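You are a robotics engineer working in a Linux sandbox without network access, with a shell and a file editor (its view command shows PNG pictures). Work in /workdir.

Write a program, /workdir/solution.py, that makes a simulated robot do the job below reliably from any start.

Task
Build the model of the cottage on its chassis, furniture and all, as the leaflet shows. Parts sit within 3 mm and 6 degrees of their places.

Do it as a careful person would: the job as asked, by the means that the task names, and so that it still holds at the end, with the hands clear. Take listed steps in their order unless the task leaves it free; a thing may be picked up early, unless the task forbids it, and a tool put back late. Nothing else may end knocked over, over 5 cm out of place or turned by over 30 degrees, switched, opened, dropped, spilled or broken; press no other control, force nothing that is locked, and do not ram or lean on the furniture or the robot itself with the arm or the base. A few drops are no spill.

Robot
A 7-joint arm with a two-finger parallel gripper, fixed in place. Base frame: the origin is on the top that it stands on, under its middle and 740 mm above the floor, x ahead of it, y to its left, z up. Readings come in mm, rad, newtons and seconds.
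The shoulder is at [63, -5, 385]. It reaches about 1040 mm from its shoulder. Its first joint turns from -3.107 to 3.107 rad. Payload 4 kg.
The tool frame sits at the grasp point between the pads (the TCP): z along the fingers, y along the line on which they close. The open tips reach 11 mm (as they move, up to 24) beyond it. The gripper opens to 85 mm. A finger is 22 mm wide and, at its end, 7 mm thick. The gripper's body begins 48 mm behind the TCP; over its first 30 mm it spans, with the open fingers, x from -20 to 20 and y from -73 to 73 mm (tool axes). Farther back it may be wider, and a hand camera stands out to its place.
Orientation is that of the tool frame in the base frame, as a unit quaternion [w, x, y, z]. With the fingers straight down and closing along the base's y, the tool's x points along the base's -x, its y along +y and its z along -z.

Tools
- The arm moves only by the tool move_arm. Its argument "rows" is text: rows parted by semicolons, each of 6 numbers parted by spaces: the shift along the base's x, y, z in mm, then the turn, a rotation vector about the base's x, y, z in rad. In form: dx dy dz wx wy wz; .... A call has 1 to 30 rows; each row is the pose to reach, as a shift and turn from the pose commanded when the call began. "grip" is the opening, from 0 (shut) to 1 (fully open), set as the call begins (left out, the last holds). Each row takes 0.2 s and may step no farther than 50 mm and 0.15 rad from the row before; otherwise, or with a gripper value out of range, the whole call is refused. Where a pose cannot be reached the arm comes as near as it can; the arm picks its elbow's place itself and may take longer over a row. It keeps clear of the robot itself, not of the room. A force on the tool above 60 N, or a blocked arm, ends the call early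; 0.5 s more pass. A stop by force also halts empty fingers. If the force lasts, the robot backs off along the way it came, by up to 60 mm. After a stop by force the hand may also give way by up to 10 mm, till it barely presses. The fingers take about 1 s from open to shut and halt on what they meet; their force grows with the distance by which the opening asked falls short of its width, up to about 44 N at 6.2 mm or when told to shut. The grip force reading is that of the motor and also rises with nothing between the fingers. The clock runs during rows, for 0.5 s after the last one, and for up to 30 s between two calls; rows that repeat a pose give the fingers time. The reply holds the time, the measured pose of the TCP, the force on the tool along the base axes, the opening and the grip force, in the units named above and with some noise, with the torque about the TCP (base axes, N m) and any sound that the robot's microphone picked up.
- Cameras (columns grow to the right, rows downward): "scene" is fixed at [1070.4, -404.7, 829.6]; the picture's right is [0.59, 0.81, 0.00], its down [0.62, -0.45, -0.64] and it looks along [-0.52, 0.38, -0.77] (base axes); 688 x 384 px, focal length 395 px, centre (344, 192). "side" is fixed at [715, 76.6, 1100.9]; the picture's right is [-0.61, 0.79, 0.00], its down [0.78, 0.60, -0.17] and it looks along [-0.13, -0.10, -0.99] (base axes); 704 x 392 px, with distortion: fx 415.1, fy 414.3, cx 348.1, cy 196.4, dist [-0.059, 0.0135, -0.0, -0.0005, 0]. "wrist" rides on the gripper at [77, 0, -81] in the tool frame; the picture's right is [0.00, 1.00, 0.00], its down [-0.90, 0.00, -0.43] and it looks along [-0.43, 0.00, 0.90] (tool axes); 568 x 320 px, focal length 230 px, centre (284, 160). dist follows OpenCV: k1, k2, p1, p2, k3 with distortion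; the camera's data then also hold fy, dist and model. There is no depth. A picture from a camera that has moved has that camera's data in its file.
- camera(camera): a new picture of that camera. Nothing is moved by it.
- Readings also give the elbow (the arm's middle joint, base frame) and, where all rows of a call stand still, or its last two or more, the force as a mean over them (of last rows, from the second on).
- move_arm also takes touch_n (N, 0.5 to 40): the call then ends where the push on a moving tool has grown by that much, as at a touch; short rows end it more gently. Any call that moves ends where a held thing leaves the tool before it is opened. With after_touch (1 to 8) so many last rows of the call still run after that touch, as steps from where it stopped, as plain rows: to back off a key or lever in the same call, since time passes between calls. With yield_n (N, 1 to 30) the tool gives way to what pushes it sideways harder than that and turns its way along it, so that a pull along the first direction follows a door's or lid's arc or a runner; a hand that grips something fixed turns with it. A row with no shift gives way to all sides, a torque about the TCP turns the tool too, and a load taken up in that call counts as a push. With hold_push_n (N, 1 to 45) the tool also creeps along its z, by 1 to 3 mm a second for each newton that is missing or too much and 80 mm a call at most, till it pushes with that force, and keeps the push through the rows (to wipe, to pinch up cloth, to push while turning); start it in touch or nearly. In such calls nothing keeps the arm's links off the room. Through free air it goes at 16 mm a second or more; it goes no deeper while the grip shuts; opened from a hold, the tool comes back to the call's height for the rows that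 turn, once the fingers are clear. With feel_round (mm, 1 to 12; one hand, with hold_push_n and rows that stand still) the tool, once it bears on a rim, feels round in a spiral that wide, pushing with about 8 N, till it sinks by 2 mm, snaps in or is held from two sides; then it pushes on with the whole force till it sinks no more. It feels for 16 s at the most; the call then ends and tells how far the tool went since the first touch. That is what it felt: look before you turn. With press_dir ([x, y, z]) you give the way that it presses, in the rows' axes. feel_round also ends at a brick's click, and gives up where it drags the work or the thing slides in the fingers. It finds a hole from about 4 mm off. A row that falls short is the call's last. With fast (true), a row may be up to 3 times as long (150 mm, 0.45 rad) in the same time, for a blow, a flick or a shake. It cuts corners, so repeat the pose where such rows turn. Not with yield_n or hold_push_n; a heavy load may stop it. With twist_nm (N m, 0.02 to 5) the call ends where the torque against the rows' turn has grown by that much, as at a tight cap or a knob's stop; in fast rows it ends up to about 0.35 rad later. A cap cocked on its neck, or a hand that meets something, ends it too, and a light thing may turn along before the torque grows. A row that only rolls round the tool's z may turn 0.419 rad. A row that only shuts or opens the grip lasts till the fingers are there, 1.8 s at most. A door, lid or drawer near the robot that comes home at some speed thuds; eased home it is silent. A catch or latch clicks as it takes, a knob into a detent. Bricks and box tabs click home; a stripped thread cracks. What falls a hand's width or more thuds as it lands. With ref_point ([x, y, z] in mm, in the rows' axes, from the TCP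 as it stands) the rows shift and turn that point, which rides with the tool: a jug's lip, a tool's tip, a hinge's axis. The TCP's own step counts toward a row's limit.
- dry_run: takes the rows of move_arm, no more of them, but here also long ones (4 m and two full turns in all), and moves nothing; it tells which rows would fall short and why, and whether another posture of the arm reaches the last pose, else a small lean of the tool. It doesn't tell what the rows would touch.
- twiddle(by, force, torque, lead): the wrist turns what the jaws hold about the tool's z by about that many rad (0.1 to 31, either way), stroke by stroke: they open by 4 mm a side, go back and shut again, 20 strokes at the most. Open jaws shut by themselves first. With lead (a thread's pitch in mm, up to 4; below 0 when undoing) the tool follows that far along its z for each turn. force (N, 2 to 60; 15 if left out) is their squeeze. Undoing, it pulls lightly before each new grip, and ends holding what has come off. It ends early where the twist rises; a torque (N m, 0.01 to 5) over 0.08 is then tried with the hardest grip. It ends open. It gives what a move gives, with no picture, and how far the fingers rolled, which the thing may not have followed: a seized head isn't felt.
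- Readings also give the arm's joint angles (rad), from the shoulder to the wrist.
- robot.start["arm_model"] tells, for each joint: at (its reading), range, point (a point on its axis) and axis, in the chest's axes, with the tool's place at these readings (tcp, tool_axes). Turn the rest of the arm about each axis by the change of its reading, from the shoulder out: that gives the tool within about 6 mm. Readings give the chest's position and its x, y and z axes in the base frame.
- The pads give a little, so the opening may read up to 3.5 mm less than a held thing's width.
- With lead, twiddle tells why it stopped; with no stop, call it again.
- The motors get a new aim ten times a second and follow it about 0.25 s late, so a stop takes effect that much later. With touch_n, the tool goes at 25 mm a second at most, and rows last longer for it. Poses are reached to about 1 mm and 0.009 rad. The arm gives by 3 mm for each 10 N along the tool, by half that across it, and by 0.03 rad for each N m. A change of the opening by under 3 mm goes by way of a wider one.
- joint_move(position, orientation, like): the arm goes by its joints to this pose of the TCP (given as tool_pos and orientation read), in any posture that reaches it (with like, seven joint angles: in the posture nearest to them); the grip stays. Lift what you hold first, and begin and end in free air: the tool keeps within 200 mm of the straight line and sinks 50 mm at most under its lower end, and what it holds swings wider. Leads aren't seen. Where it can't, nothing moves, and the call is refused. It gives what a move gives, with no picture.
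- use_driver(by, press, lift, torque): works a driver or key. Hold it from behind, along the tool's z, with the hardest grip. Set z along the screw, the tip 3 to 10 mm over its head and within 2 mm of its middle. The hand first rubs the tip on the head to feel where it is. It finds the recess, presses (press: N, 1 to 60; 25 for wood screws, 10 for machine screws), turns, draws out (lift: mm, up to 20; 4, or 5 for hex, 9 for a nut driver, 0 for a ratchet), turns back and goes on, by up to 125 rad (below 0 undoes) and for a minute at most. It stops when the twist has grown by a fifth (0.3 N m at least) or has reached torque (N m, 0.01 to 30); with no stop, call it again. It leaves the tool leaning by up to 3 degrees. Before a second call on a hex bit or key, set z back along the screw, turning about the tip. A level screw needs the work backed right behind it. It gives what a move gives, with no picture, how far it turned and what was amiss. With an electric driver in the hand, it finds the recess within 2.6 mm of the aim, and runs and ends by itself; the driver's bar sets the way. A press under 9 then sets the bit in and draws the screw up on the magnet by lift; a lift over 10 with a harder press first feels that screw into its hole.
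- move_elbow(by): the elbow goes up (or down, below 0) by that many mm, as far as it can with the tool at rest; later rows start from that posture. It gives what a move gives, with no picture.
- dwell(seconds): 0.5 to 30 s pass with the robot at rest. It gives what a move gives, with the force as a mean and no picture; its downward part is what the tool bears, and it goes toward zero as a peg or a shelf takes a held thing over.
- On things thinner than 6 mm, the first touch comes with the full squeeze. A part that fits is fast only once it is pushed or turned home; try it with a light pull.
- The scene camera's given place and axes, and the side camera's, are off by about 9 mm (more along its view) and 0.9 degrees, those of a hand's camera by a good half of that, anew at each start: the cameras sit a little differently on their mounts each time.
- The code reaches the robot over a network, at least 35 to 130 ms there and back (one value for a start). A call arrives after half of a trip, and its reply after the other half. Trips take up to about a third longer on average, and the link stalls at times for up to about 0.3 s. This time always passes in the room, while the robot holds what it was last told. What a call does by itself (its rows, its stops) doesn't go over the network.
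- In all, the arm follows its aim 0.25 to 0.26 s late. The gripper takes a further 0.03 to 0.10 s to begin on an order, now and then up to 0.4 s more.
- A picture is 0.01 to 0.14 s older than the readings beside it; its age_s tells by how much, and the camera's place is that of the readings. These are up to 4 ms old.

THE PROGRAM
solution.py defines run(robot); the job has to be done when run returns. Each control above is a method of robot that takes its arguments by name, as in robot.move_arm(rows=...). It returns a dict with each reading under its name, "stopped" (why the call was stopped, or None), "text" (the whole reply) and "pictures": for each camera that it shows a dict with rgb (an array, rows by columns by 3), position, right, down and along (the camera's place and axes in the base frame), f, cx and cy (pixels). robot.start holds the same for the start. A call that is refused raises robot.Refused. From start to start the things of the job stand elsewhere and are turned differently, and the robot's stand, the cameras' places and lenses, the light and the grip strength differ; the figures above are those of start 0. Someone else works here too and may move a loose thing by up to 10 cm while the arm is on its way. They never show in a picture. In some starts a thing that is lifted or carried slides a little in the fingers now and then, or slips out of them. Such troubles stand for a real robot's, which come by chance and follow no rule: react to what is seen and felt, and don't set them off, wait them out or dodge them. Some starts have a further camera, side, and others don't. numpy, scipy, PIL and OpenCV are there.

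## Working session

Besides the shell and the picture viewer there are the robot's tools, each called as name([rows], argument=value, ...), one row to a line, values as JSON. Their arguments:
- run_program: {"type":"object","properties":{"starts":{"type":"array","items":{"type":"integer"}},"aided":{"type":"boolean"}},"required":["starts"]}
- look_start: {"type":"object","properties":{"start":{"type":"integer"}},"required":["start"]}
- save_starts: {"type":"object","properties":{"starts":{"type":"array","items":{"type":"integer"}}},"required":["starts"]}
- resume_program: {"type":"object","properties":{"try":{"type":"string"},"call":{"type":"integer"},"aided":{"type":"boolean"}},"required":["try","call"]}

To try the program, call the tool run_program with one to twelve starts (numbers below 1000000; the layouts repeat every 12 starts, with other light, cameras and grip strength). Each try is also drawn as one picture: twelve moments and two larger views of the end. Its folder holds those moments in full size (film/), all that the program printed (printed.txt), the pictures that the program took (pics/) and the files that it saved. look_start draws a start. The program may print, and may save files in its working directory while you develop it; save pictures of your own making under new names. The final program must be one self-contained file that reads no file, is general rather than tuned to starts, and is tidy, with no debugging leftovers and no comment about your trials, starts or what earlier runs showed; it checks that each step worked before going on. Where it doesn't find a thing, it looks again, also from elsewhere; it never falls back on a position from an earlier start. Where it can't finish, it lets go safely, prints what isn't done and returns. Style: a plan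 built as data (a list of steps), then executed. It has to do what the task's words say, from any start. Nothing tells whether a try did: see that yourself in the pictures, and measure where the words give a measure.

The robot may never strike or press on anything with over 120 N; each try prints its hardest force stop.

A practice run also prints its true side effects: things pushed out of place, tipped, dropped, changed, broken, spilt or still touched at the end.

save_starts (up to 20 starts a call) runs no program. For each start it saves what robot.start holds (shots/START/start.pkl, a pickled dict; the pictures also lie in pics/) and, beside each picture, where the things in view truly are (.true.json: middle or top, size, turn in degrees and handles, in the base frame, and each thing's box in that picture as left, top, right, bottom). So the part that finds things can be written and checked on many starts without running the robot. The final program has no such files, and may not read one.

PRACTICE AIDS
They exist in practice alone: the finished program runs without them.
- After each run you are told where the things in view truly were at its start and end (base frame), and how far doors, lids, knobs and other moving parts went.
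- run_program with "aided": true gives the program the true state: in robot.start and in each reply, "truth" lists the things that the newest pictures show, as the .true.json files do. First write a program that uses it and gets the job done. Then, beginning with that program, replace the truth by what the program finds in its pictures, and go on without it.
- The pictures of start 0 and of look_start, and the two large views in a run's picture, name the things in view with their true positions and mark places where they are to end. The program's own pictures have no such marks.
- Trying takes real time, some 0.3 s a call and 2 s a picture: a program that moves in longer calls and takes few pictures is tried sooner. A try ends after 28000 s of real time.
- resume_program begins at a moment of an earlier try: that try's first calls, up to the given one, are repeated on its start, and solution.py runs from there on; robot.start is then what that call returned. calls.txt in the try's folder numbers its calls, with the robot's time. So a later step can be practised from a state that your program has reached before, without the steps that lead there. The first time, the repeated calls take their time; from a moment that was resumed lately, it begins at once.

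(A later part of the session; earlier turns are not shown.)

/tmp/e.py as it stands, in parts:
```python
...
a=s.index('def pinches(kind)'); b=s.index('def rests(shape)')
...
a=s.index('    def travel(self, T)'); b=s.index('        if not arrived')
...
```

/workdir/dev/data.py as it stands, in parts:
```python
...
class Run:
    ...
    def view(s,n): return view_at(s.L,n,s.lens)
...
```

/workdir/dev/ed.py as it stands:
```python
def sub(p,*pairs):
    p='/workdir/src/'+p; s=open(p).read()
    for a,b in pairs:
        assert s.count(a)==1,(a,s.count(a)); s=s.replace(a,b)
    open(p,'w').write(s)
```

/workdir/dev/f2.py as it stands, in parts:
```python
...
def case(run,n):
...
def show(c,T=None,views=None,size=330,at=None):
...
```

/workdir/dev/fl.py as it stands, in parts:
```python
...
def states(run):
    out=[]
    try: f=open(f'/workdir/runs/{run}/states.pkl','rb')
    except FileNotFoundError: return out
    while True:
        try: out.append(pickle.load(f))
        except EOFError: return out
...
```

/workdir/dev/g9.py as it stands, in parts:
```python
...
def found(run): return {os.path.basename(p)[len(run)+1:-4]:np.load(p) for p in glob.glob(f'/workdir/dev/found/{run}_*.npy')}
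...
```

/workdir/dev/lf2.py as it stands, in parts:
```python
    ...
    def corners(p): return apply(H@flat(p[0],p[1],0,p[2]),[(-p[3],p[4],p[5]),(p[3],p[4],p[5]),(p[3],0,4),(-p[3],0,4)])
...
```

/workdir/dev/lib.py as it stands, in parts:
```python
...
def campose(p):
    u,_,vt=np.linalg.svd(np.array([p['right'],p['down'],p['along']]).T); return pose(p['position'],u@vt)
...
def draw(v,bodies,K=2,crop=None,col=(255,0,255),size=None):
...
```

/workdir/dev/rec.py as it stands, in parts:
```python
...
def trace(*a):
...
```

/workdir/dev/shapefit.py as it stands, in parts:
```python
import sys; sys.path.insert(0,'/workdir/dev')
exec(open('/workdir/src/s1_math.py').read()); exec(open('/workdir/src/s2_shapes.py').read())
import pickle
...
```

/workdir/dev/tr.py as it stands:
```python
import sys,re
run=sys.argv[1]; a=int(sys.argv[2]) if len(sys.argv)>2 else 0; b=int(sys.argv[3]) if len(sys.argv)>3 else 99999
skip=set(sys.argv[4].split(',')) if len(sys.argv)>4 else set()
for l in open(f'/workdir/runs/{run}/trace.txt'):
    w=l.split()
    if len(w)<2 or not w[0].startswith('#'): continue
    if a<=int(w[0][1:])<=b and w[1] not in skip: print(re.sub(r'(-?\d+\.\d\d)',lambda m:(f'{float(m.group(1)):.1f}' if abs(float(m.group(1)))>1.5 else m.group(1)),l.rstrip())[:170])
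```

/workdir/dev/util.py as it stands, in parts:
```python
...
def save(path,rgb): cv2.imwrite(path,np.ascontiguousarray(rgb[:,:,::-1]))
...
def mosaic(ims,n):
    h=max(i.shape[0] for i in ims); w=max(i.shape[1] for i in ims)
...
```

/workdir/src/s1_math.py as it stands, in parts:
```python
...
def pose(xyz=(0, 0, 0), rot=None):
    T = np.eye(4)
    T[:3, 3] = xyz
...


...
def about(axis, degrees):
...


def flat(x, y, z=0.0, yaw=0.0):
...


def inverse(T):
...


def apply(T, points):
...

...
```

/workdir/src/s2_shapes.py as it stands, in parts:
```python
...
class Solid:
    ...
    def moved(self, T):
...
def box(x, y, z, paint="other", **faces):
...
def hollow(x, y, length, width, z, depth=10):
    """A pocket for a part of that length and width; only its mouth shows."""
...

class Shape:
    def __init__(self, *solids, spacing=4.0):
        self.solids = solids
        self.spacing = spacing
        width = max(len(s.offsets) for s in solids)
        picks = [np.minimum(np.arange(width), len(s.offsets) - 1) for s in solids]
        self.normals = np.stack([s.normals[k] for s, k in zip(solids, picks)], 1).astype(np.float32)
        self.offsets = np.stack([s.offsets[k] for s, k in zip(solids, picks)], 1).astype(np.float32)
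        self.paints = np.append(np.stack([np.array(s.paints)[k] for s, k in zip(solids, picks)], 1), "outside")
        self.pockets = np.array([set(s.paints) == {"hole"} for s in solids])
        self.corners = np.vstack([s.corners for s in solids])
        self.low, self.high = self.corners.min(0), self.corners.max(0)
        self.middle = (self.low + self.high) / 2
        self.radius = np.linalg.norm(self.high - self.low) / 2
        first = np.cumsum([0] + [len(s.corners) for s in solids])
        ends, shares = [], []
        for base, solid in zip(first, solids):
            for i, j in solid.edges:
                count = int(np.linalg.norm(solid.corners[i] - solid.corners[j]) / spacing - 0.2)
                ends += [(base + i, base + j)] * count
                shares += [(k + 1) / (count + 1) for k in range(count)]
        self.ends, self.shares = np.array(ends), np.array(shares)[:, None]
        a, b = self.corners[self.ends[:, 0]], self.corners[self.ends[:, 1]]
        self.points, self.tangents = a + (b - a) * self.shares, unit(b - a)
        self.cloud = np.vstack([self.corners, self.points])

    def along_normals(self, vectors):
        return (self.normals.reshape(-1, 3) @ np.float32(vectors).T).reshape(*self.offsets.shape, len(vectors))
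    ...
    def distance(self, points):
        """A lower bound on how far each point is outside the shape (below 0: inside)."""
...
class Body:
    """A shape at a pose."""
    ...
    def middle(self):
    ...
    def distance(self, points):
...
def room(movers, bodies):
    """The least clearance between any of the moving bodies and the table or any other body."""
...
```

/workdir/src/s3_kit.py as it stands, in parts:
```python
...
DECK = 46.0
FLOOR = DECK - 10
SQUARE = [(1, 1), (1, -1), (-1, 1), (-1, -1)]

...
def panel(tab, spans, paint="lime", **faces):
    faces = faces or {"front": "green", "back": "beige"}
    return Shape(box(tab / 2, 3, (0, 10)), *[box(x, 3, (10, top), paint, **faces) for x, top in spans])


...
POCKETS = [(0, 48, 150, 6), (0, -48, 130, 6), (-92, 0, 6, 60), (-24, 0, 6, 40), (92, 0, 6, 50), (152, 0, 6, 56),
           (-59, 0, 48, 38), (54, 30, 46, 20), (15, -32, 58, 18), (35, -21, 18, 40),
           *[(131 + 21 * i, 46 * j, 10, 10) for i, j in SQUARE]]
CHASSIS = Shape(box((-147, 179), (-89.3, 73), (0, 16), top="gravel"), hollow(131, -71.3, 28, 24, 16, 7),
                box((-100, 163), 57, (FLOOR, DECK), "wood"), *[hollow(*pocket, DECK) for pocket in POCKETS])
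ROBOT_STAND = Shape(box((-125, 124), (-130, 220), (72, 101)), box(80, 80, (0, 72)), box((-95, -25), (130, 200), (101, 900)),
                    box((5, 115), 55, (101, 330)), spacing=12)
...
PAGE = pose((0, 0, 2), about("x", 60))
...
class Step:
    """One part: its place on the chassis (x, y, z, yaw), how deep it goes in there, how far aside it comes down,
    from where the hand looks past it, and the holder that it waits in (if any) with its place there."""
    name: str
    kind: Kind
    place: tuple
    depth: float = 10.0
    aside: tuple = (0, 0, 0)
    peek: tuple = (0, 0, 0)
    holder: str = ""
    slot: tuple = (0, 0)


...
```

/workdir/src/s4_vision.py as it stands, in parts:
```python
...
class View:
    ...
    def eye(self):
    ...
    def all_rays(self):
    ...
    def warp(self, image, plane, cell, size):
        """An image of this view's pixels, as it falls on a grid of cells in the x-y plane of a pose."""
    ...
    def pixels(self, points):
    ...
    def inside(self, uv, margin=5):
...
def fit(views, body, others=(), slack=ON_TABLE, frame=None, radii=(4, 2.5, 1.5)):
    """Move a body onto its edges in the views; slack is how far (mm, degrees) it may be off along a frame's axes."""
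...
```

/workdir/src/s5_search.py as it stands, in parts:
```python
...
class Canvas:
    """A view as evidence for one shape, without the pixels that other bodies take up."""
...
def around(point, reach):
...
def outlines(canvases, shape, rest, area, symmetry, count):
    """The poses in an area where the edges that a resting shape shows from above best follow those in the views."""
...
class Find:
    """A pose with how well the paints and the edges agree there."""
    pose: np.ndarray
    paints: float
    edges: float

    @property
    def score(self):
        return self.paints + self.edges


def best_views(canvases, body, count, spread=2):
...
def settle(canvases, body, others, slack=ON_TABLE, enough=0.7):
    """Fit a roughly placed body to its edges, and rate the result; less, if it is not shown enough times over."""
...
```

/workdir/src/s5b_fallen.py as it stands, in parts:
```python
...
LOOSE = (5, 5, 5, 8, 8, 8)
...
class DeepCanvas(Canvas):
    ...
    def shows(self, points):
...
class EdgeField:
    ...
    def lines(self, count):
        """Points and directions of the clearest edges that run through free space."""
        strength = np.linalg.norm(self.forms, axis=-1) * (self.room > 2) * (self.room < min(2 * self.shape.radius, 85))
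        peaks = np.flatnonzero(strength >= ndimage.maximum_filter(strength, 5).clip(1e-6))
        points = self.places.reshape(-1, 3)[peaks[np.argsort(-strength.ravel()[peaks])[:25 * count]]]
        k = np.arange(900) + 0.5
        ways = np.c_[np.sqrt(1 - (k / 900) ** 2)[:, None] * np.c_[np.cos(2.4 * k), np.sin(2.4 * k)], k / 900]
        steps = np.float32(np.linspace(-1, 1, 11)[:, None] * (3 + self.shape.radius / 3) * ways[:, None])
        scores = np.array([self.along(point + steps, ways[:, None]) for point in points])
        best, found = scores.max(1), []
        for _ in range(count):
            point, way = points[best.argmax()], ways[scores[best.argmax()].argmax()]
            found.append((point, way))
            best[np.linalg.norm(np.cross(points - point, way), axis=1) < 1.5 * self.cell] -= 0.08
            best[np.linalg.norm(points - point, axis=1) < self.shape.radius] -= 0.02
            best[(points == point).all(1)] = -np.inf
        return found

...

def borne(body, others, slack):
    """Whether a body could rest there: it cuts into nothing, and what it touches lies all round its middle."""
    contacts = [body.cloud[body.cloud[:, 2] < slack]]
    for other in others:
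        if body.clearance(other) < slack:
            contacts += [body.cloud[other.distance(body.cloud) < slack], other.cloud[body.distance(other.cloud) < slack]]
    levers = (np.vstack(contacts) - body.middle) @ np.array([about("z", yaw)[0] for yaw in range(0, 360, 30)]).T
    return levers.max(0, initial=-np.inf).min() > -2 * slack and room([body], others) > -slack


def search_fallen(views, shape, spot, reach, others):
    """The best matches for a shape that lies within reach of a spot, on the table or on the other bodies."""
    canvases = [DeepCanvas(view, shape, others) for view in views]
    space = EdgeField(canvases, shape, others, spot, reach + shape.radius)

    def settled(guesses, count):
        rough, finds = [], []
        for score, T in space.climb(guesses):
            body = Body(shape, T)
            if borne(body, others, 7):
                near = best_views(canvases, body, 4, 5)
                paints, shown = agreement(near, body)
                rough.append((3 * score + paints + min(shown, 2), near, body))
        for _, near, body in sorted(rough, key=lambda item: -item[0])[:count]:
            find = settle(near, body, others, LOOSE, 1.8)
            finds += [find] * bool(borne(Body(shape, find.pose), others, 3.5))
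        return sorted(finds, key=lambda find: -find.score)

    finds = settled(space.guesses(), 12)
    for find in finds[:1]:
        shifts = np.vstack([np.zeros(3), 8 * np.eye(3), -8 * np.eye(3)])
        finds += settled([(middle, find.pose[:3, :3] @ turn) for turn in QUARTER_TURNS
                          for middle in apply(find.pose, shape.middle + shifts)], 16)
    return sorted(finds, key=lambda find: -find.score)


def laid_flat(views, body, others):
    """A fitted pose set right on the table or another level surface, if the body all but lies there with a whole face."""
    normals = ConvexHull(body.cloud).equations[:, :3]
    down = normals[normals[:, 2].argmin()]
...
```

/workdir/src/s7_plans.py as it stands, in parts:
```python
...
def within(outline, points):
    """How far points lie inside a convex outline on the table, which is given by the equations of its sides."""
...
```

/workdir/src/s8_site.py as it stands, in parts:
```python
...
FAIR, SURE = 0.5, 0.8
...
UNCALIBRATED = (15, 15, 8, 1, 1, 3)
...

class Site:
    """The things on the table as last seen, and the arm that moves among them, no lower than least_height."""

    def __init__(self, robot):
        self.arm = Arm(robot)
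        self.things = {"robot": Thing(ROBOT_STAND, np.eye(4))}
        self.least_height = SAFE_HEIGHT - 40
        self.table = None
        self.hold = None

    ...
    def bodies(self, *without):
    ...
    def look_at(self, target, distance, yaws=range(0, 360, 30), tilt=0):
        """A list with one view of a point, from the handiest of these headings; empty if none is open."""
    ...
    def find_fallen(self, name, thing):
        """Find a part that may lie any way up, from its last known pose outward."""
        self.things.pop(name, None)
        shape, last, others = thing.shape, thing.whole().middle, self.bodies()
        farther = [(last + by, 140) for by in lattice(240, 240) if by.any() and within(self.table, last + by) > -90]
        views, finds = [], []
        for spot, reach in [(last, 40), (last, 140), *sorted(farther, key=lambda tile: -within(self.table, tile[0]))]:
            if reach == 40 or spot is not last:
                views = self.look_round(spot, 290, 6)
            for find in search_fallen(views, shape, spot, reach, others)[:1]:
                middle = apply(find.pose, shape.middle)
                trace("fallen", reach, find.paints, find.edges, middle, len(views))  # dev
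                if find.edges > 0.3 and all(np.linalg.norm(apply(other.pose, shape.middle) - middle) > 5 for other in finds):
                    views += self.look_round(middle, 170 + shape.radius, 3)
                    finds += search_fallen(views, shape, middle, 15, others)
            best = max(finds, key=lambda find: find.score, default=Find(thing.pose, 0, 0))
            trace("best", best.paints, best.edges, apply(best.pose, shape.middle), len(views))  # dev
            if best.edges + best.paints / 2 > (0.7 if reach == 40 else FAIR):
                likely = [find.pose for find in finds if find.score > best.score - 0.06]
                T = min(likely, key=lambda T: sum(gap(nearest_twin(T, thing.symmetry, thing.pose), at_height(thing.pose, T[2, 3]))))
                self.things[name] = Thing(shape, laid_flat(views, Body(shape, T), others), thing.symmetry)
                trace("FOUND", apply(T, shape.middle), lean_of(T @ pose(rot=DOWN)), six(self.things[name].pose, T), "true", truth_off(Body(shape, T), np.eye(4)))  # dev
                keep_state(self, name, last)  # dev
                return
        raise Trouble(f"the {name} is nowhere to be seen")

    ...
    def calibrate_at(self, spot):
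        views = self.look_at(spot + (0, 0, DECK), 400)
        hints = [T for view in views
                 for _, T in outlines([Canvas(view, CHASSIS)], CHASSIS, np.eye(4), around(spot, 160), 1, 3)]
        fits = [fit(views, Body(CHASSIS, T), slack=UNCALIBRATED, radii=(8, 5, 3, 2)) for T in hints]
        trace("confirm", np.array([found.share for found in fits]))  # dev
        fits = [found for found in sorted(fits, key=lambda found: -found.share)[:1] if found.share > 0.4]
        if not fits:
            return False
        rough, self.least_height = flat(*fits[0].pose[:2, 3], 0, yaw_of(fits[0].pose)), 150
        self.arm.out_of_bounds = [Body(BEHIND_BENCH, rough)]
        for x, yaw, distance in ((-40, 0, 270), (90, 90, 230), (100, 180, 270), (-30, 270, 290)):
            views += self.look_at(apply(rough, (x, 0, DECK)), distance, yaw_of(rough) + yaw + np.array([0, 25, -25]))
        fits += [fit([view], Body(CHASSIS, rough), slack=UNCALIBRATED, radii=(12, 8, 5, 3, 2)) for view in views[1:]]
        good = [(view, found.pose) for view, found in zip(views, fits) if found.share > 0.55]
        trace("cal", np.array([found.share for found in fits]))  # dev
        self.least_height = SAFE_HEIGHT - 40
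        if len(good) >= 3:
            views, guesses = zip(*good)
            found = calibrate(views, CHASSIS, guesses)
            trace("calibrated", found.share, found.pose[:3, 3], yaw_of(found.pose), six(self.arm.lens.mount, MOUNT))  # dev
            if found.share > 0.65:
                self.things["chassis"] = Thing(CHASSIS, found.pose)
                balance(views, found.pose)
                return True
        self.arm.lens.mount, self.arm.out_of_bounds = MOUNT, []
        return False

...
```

View /tmp/a.png

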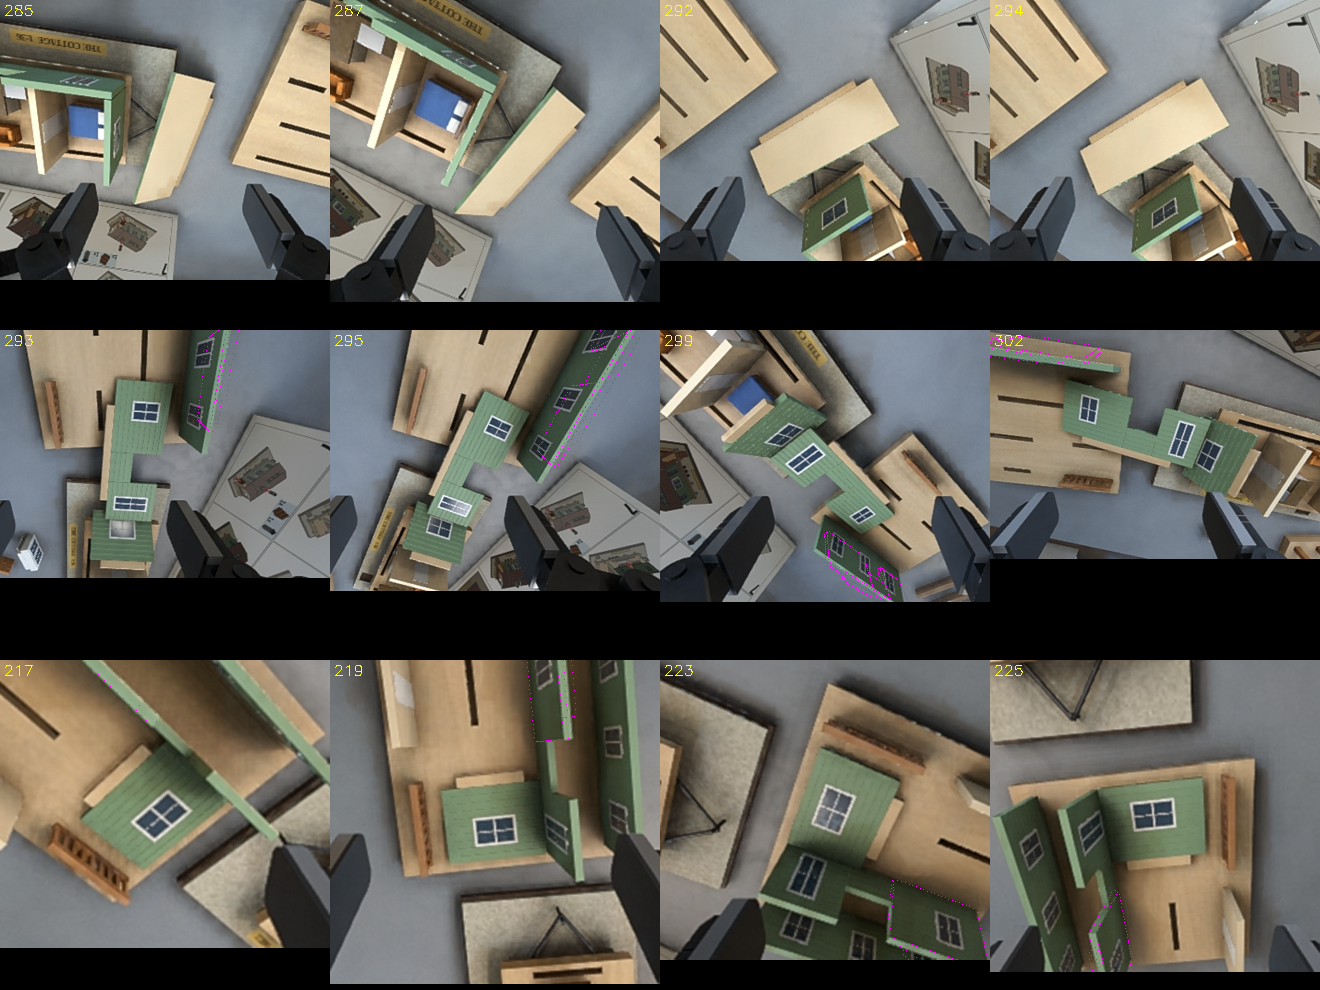

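```bash
cd /workdir; cat > /tmp/t.py <<'E'
exec(open('/workdir/dev/f2.py').read())
R=Run('020_start158'); ims=[]
P=apply(R.H,(-125,0,28)); c=[]
for n in R.cams:
    if n>140: break
    v=R.view(n); 
    if v.shows(P[None])[0] and v.inside(v.pixels(P),40): c.append((np.linalg.norm(v.eye-P),n,apply(inverse(R.H),v.eye).round()))
c.sort(key=lambda x:x[0]); print(c[:12])
TOW=Shape(*[box((0,56),1.5,(26,29)).moved(flat(-143,0,0,s*40)) for s in (1,-1)],box((-146,-138),3,(16,42)),spacing=3)
for _,n,e in c[:8]:
    v=R.view(n); im=draw(v,[Body(TOW,R.H)],2,crop=Body(Shape(box((-150,-98),42,(16,46))),R.H),size=330); cv2.putText(im,str(e),(3,15),0,.5,(255,255,0),1)
    ims.append(cv2.copyMakeBorder(im,0,max(330-im.shape[0],0),0,max(330-im.shape[1],0),0)[:330,:330])
save('/tmp/a.png',mosaic(ims,4))
E
python /tmp/t.py
```

```text
[(np.float64(155.44363008773774), 99, array([-137.,   -2.,  183.])), (np.float64(184.15965376021495), 96, array([-137.,   -2.,  212.])), (np.float64(204.25094983265078), 106, array([-137.,   -3.,  232.])), (np.float64(210.77627507716693), 76, array([ 14.,  47., 180.])), (np.float64(231.2551915578673), 73, array([ 14.,  48., 207.])), (np.float64(247.98016186559065), 83, array([ 13.,  48., 228.])), (np.float64(274.171511789007), 7, array([-149.,  -51.,  296.])), (np.float64(274.3897332624165), 108, array([-133., -166.,  247.])), (np.float64(298.41621215833305), 133, array([-162.,    1.,  324.])), (np.float64(298.5144310423032), 135, array([-162.,    1.,  324.])), (np.float64(303.0142695182341), 9, array([ 46., -91., 261.])), (np.float64(304.83736910035884), 85, array([ 14., 162., 246.]))]
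```

View /tmp/a.png

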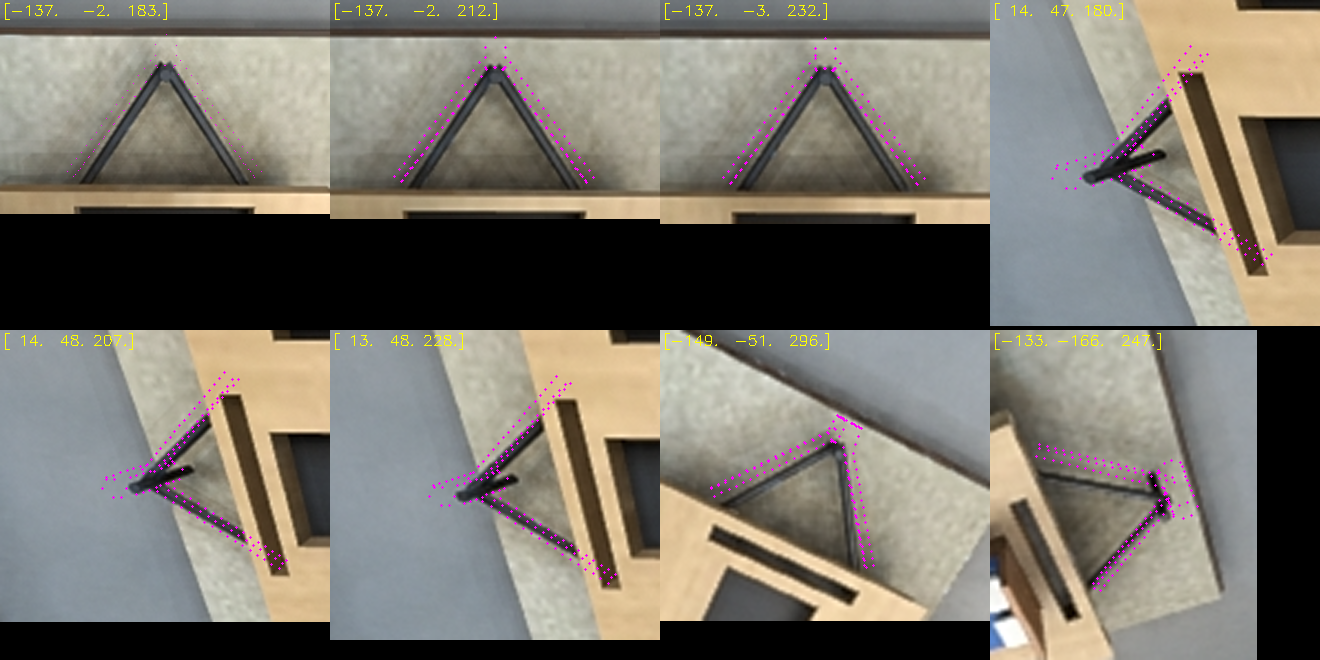

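```bash
cd /workdir; cat > /tmp/t2.py <<'E'
src=open('/tmp/t.py').read()
src=src.replace("TOW=Shape(*[box((0,56),1.5,(26,29)).moved(flat(-143,0,0,s*40)) for s in (1,-1)],box((-146,-138),3,(16,42)),spacing=3)","TOW=Shape(*[box((0,46),1.7,(31,34.5)).moved(flat(-137,0,0,s*34.5)) for s in (1,-1)],box((-138,-134),2,(16,41)),spacing=3)").replace("c[:8]","[c[i] for i in (1,3,6,7)]")
exec(src)
E
python /tmp/t2.py >/dev/null
```

```text
(no output)
```

View /tmp/a.png

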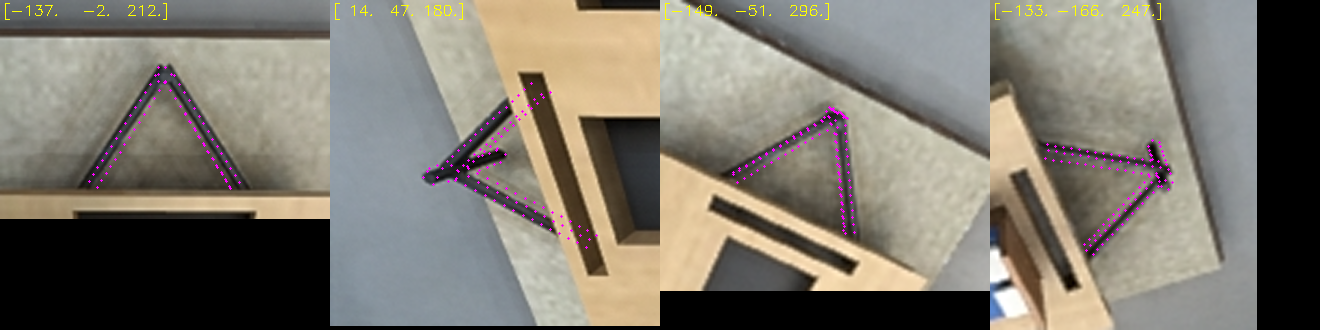

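```bash
cd /workdir; cat > /tmp/t.py <<'E'
exec(open('/workdir/dev/f2.py').read())
best=[]
for run in ['020_start158','020_start165','020_start157','020_start162','020_start156','020_start163']:
    R=Run(run); pg=R.leaflet@PAGE; P=apply(pg,[(x,y,0) for x in (-200,0,200) for y in (10,150,290)])
    for n in R.cams:
        if n<16: continue
        p=R.L[n][2]['pictures']['wrist']; C=campose(p); q=apply(inverse(C),P)
        uv=q[:,:2]/np.maximum(q[:,2:],1)*230+(284,160); ins=((uv>0)&(uv<(568,320))).all(1)
        if ins.sum()>=8: best.append((cv2.contourArea(cv2.convexHull(np.float32(uv))),run,n))
best.sort(reverse=True); print(best[:4]); ims=[]
for _,run,n in best[:2]:
    R=Run(run); v=R.view(n); pg=R.leaflet@PAGE@pose((-230,320,0),about('x',180))
    ims.append((np.clip(v.warp(v.light,pg,0.7,(660,480)),0,1)**(1/2.2)*255).astype(np.uint8))
save('/tmp/a.png',np.hstack(ims))
E
python /tmp/t.py; ls /workdir /workdir/dev
```

```text
[(52885.911014205565, '020_start157', 307), (49050.46219121342, '020_start157', 310), (47902.93654724822, '020_start163', 241), (46688.30113157665, '020_start163', 244)]
/workdir:
bak
dev
pics
runs
shots
solution.py
src
start0
trace.txt

/workdir/dev:
all12.pkl
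arm0.py
build.py
c1.py
c2.py
c3.py
cal12.pkl
collect.py
d1.py
d1.sh
d2.py
d3.py
d4.py
data.py
deck_cam.pkl
deck_mix.pkl
deck_tool.pkl
deckfit.py
deckfit2.py
dr.py
e1.py
e2.py
e3.py
e4.py
ed.py
ev.py
f1.py
f2.py
f3.py
f4.py
f5.py
ff.py
ff.sh
fl.py
fm.py
found
g1.py
g2.py
g3.py
g4.py
g5.py
g6.py
g7.py
g8.py
g9.py
head.py
l1.py
leaf.py
lf.py
lf2.py
lib.py
mk.py
mock.py
mounts.pkl
o1.py
o2.py
o3.py
paints.pkl
pics.py
poses12.pkl
ps.py
r1.py
rec.py
replay.py
sc.py
scenes.pkl
sf.py
shapefit.py
st1.py
st2.py
t0.py
t1.py
t2.py
top.py
tr.py
util.py
v1.py
v2.py
v3.py
v4.py
v5.py
v6.py
v7.py
v8.py
v9.py
x1.py
```

View /tmp/a.png

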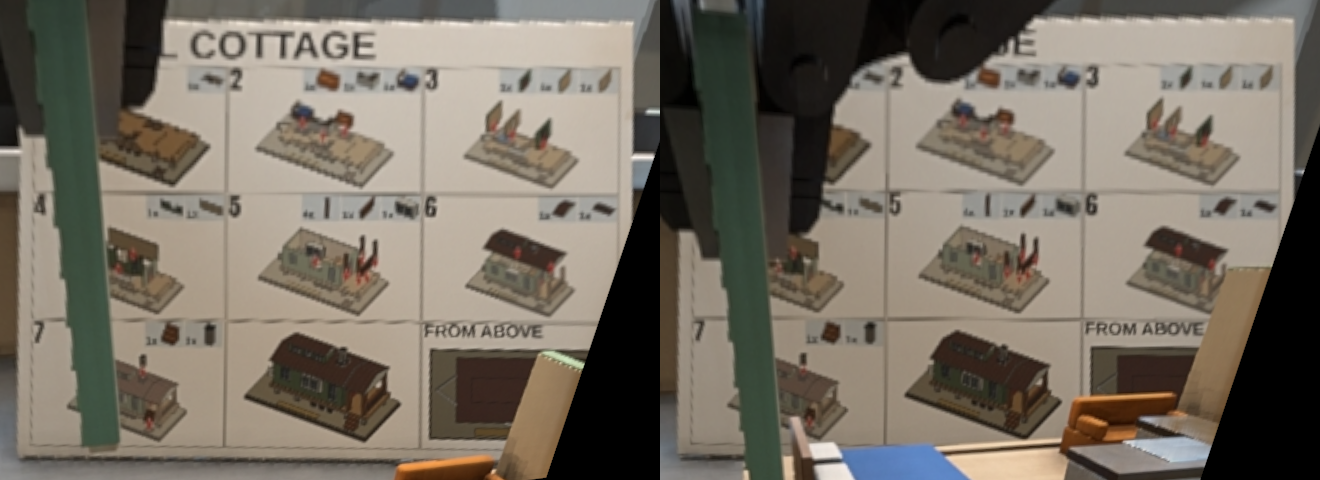

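```bash
cd /workdir; python dev/tr.py 020_start163 262 470 hold,checkpoint,fallen,best,FALLEN | cut -c1-130; cat > /tmp/t.py <<'E'
exec(open('/workdir/dev/f2.py').read())
ims=[]
for run,n in [('020_start163',286),('020_start163',344),('020_start163',410),('020_start163',468),('020_start157',360),('020_start157',453),('020_start167',223),('020_start167',317)]:
    c=case(run,n); ims+=show(c,views=[7])
save('/tmp/a.png',mosaic(ims,4))
E
python /tmp/t.py
```

```text
#264 INJECTED 2
#264 TROUBLE it slipped from the fingers
#286 FOUND [320.4 -749.4 21.6] 90.1 [-0.07 -0.66 -0.18 -0.08 -0.05 -0.31] true [-0.40 0.40 0.40 -0.20 90.0]
#286 drag [320.2 -749.4 48.9] 12.0 [-9.0 17.9 0.00]
#291 pressed [0.02 0.46 1.10] True
#292 dragged [-6.9 14.7 1.10] [0.20 -0.50 6.8] None
#315 FOUND [311.4 -730.8 21.5] 90.2 [0.03 -0.64 -0.34 -0.21 0.11 -0.42] true [-0.40 -0.20 0.50 -0.10 90.0]
#315 drag [306.4 -723.8 47.9] 12.0 [-1.8 14.9 0.00]
#320 pressed [0.04 0.33 2.3] True
#321 dragged [-1.16 11.9 2.0] [-0.40 -1.8 5.4] None
#344 FOUND [309.6 -717.3 20.9] 90.5 [-0.21 -0.25 -0.03 -0.52 0.18 -1.45] true [-0.60 0.30 1.10 0.40 90.0]
#344 drag [309.0 -707.4 47.9] 12.0 [-4.3 14.4 0.00]
#349 pressed [0.20 -0.70 2.4] True
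#350 dragged [-2.9 10.3 2.1] [0.20 -3.2 4.5] None
#380 FOUND [317.9 -714.8 21.6] 89.5 [0.00 0.00 -0.00 0.00 -0.00 0.00] true [-10.0 -2.3 0.40 -0.70 90.0]
#380 drag [307.2 -695.4 47.0] 25.0 [-25.0 1.43 0.00]
#385 pressed [0.56 0.22 3.8] True
#386 dragged [-8.9 -0.68 3.6] [3.1 -0.80 5.1] None
#387 dragged [-27.5 0.82 3.8] [0.80 -0.50 6.6] None
#410 FOUND [297.0 -718.7 21.1] 91.1 [0.33 -0.85 -0.05 -1.11 -0.04 -0.46] true [-9.0 -2.3 0.90 -0.70 90.0]
#410 drag [297.2 -713.9 48.9] 12.0 [-6.8 13.4 0.00]
#415 pressed [0.71 0.07 1.40] True
#416 dragged [-5.5 9.9 1.30] [1.00 -2.6 4.7] None
#439 FOUND [296.9 -718.8 21.3] 91.2 [0.30 -1.13 -0.10 -1.15 0.04 -0.51] true [-8.9 -2.2 0.70 -0.70 90.0]
#439 drag [297.1 -714.0 48.9] 12.0 [-6.8 13.4 0.00]
#444 pressed [-0.02 -0.22 1.10] True
#445 dragged [-5.7 10.6 1.10] [1.00 -2.2 4.5] None
#468 FOUND [288.1 -720.9 21.8] 89.6 [-0.20 -0.56 -0.63 0.37 0.08 -0.38] true [-1.10 -0.10 0.20 -0.50 90.0]
#468 GIVEN UP end wall
#468 ===== partition 1267.7 561.1
#468 plan 15.0 15.0 6 0.00 [0.00 0.00 15.0] False 1.00
#469 WATCHDOG
```

View /tmp/a.png

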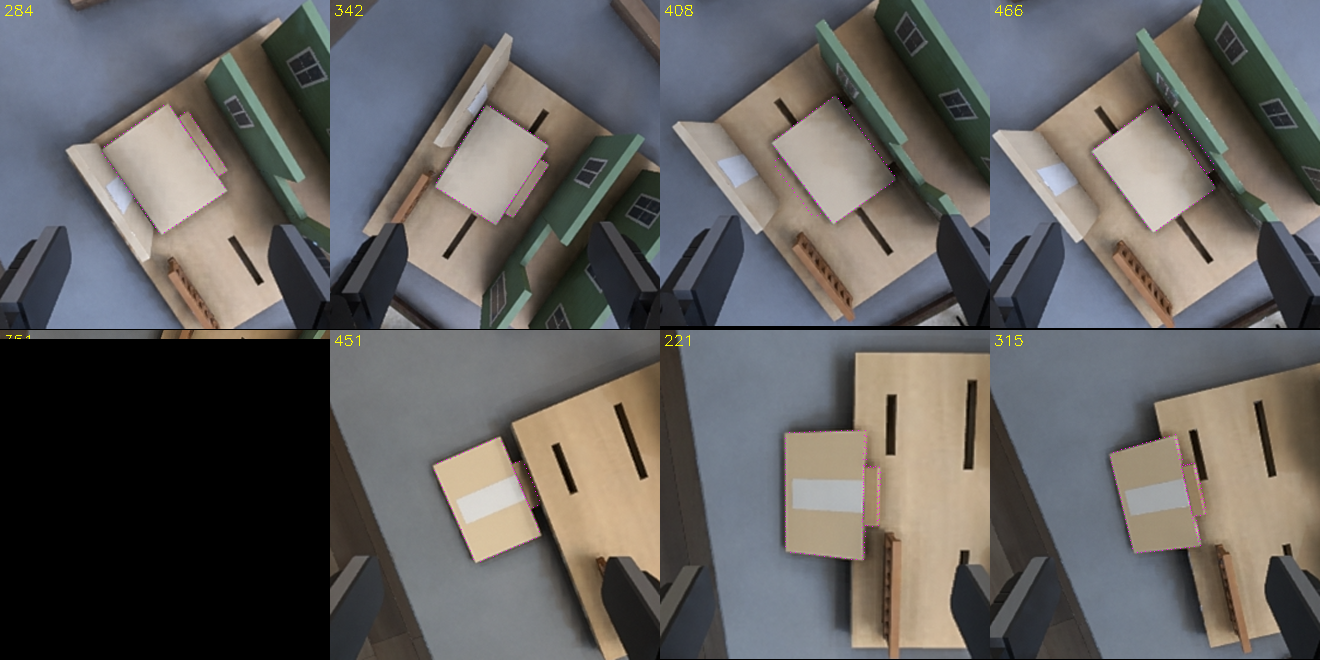

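```bash
cd /workdir; cat > /tmp/t.py <<'E'
exec(open('/workdir/dev/f2.py').read())
ims=[]
for s in (156,158,160,161,163,165,166,167):
    run=f'020_start{s}'; R=Run(run); st=states(run)[0]
    fr=R.H@pose((-760,420,0),about('x',180)); size=(400,240); cell=3.8; S=[]
    for n in R.cams:
        if n>R.first+8: break
        v=R.view(n); im=v.warp(v.light,fr,cell,size); ok=v.warp(np.float32(v.free*(v.all_rays()[...,2]<-0.4)),fr,cell,size)>0.99
        g=apply(fr,np.dstack([*np.meshgrid(np.arange(size[0])*cell,np.arange(size[1])*cell),np.zeros(size[::-1])]))
        ok&=((g-v.eye)@v.pose[:3,2])>0
        S.append(np.where(ok[...,None],im,np.nan))
    im=(np.nan_to_num(np.nanmedian(S,0)).clip(0,1)**(1/2.2)*255).astype(np.uint8)
    ins=(within(st['table'],g)>0).astype(np.uint8); im[cv2.morphologyEx(ins,cv2.MORPH_GRADIENT,np.ones((2,2),np.uint8))>0]=(255,0,255)
    o=apply(inverse(fr),np.zeros(3))[:2]/cell; cv2.circle(im,tuple(o.astype(int)),3,(255,0,0),-1)
    cv2.putText(im,str(s),(3,15),0,.5,(255,255,0),1); ims.append(im)
save('/tmp/a.png',mosaic(ims,3))
E
python /tmp/t.py 2>&1 | grep -v Warn
```

```text
  im=(np.nan_to_num(np.nanmedian(S,0)).clip(0,1)**(1/2.2)*255).astype(np.uint8)
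```

View /tmp/a.png

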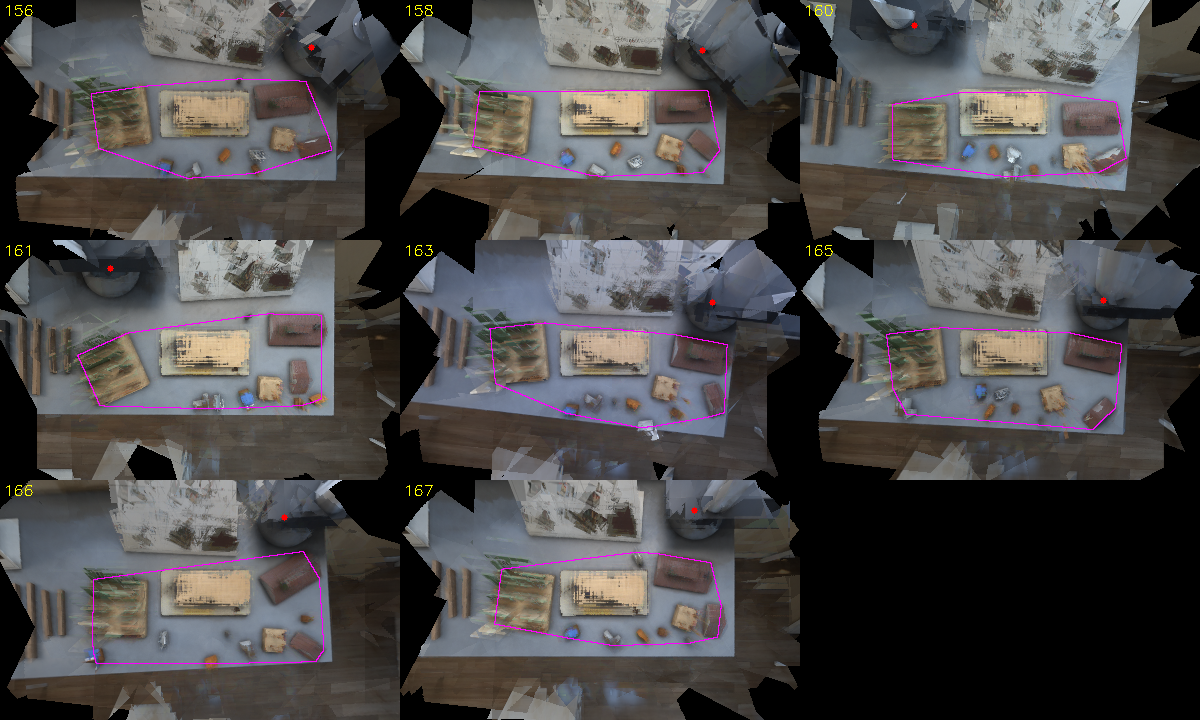

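```bash
cd /workdir; cp -r src bak/src_0645; cat dev/ed.py; cat > /tmp/e.py <<'E'
exec(open('/workdir/dev/ed.py').read())
sub('s2_shapes.py',
('''class Shape:
''','''def unseen(solid):
    """A solid that is in the way, but too thin to be told by its edges."""
    solid.edges = []
    return solid


class Shape:
'''),
('''        self.cloud = np.vstack([self.corners, self.points])
''','''        self.cloud = np.vstack([self.corners, self.points])
        self.inner = np.vstack([s.corners * share + s.corners.mean(0) * (1 - share) for s in solids for share in (0.2, 0.6)])
'''))
sub('s3_kit.py',
('''*[hollow(*pocket, DECK) for pocket in POCKETS])
''','''*[hollow(*pocket, DECK) for pocket in POCKETS],
                *TOW_BAR)
'''),
('''CHASSIS = Shape(''','''TOW_BAR = [unseen(box((-138, -134), 2, (16, 43))),
           *[unseen(box((0, 46), 1.7, (31, 34.5))).moved(flat(-137, 0, 0, yaw)) for yaw in (36, -36)]]
CHASSIS = Shape('''))
sub('s5b_fallen.py',
('''def borne(body, others, slack):
    """Whether a body could rest there: it cuts into nothing, and what it touches lies all round its middle."""
''','''def vacant(body, others, slack):
    """Whether a body would neither cut into anything there nor take up the space of another."""
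    inner = apply(body.pose, body.shape.inner)
    return room([body], others) > -slack and all((other.distance(inner) < -1).mean() < slack / 25 for other in others)


def borne(body, others, slack):
    """Whether what a body touches lies all round its middle."""
'''),
('''    return levers.max(0, initial=-np.inf).min() > -2 * slack and room([body], others) > -slack
''','''    return levers.max(0, initial=-np.inf).min() > -2 * slack
'''),
('''    """The best matches for a shape that lies within reach of a spot, on the table or on the other bodies."""
''','''    """The best matches for a shape that lies within reach of a spot; one that nothing seems to bear counts for less."""
    if len(views) < 2:
        return []
'''),
('''            if borne(body, others, 7):
''','''            if vacant(body, others, 7):
'''),
('''rough.append((3 * score + paints + min(shown, 2), near, body))''','''rough.append((3 * score + paints + min(shown, 2) + 0.4 * borne(body, others, 7), near, body))'''),
('''            find = settle(near, body, others, LOOSE, 1.8)
            finds += [find] * bool(borne(Body(shape, find.pose), others, 3.5))
''','''            find = settle(near, body, others, LOOSE, 1.8)
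            if vacant(Body(shape, find.pose), others, 3.5):
                finds.append(replace(find, doubt=0 if borne(Body(shape, find.pose), others, 3.5) else 0.15))
'''),
('''                          for middle in apply(find.pose, shape.middle + shifts)], 16)
''','''                          for middle in apply(find.pose, shape.middle + shifts)], 16)
    for find in sorted(finds, key=lambda find: -find.score)[:1]:
        near = best_views(canvases, Body(shape, find.pose), 4, 5)
        for axis, centre in itertools.product("xyz", (pose(shape.middle), pose(shape.middle + (0, 0, TAB / 2)))):
            twin = settle(near, Body(shape, find.pose @ centre @ pose(rot=about(axis, 180)) @ inverse(centre)), others, LOOSE, 1.8)
            finds += [replace(twin, doubt=find.doubt)] * bool(vacant(Body(shape, twin.pose), others, 3.5))
'''),
('''        best, found = scores.max(1), []
        for _ in range(count):
''','''        best, found = scores.max(1), []
        for _ in range(min(count, len(points))):
'''),
('''peaks = np.flatnonzero(strength >= ndimage.maximum_filter(strength, 5).clip(1e-6))''','''peaks = np.r_[0, np.flatnonzero(strength >= ndimage.maximum_filter(strength, 5).clip(1e-6))]'''),
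)
sub('s3_kit.py',('''FLOOR = DECK - 10
''','''TAB = 10.0
FLOOR = DECK - TAB
'''),('''Shape(box(tab / 2, 3, (0, 10)), *[box(x, 3, (10, top)''','''Shape(box(tab / 2, 3, (0, TAB)), *[box(x, 3, (TAB, top)'''),('depth: float = 10.0','depth: float = TAB'))
sub('s5_search.py',('''    """A pose with how well the paints and the edges agree there."""
    pose: np.ndarray
    paints: float
    edges: float
''','''    """A pose with how well the paints and the edges agree there, and how much else speaks against it."""
    pose: np.ndarray
    paints: float
    edges: float
    doubt: float = 0.0
'''),('''        return self.paints + self.edges
''','''        return self.paints + self.edges - self.doubt
'''))
sub('s8_site.py',
('''        views = self.look_at(spot + (0, 0, DECK), 400)
        hints = [T for view in views
                 for _, T in outlines([Canvas(view, CHASSIS)], CHASSIS, np.eye(4), around(spot, 160), 1, 3)]
        fits = [fit(views, Body(CHASSIS, T), slack=UNCALIBRATED, radii=(8, 5, 3, 2)) for T in hints]
        trace("confirm", np.array([found.share for found in fits]))  # dev
        fits = [found for found in sorted(fits, key=lambda found: -found.share)[:1] if found.share > 0.4]
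        if not fits:
            return False
''','''        views = self.look_at(spot + (0, 0, DECK), 400)
        fits = [glimpse_chassis(view, around(spot, 160)) for view in views]
        trace("confirm", np.array([found.share for found in fits]))  # dev
        if not fits or fits[0].share < 0.5:
            return False
'''),
('''        fits += [fit([view], Body(CHASSIS, rough), slack=UNCALIBRATED, radii=(12, 8, 5, 3, 2)) for view in views[1:]]
''','''        fits += [glimpse_chassis(view, around(apply(rough, CHASSIS.middle), 50)) for view in views[1:]]
'''),
('''if found.share > 0.55]''','''if found.share > 0.65]'''),
('''        if len(good) >= 3:''','''        if len(good) >= 4:'''),
('''            if found.share > 0.65:
                self.things["chassis"]''','''            if found.share > 0.75:
                self.things["chassis"]'''),
('''class Site:
''','''def glimpse_chassis(view, area):
    """The best fit of the chassis in one view of a camera that is not yet calibrated."""
    hints = outlines([Canvas(view, CHASSIS)], CHASSIS, np.eye(4), area, 1, 3)
    fits = [fit([view], Body(CHASSIS, T), slack=UNCALIBRATED, radii=(8, 5, 3, 2)) for _, T in hints]
    return max(fits, key=lambda found: found.share)


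class Site:
'''),
('''if best.edges + best.paints / 2 > (0.7 if reach == 40 else FAIR):''','''if best.score - best.paints / 2 > (0.7 if reach == 40 else FAIR):'''),
)
E
python /tmp/e.py; grep -h " cal \| calibrated " runs/01[0-9]*/trace.txt | cut -d' ' -f2-8 | awk '$1=="cal"{printf "%s ", $0} $1=="calibrated"{print $2}' | sort | uniq | head -50
```

```text
def sub(p,*pairs):
    p='/workdir/src/'+p; s=open(p).read()
    for a,b in pairs:
        assert s.count(a)==1,(a,s.count(a)); s=s.replace(a,b)
    open(p,'w').write(s)
cal [0.81 0.95 0.93 0.93 0.95] 0.91
cal [0.81 0.95 0.94 0.93 0.95] 0.91
cal [0.84 0.96 0.92 0.95 0.96] 0.92
cal [0.84 0.96 0.93 0.94 0.96] 0.92
cal [0.86 0.95 0.95 0.91 0.95] 0.92
cal [0.86 0.95 0.95 0.94 0.95] 0.93
cal [0.88 0.96 0.94 0.95 0.97] 0.94
cal [0.88 0.96 0.95 0.95 0.96] 0.94
cal [0.89 0.57 0.31 0.92 0.94] 0.93
cal [0.91 0.96 0.96 0.94 0.96] 0.94
cal [0.91 0.97 0.96 0.95 0.96] 0.94
cal [0.91 0.97 0.96 0.96 0.97] 0.95
cal [0.92 0.95 0.96 0.95 0.96] 0.95
cal [0.93 0.96 0.95 0.91 0.95] 0.94
cal [0.93 0.96 0.96 0.94 0.96] 0.95
cal [0.94 0.93 0.32 0.94 0.95] 0.95
cal [0.94 0.93 0.33 0.94 0.95] 0.95
cal [0.94 0.97 0.36 0.94 0.96] 0.96
cal [0.94 0.97 0.84 0.95 0.96] 0.95
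cal [0.95 0.94 0.77 0.95 0.97] 0.95
cal [0.95 0.96 0.96 0.94 0.97] 0.96
cal [0.95 0.97 0.35 0.86 0.97] 0.96
cal [0.95 0.97 0.36 0.95 0.96] 0.96
cal [0.97 0.97 0.20 0.53 0.97] 0.97
cal [np.float64(0.92), np.float64(0.9), np.float64(0.91), np.float64(0.91)] 0.91 [-0.04 cal [np.float64(0.94), np.float64(0.91), np.float64(0.91), np.float64(0.9)] 0.92 [-0.06 cal [np.float64(0.96), np.float64(0.96), np.float64(0.36), np.float64(0.95), np.float64(0.97)] 0.96
```

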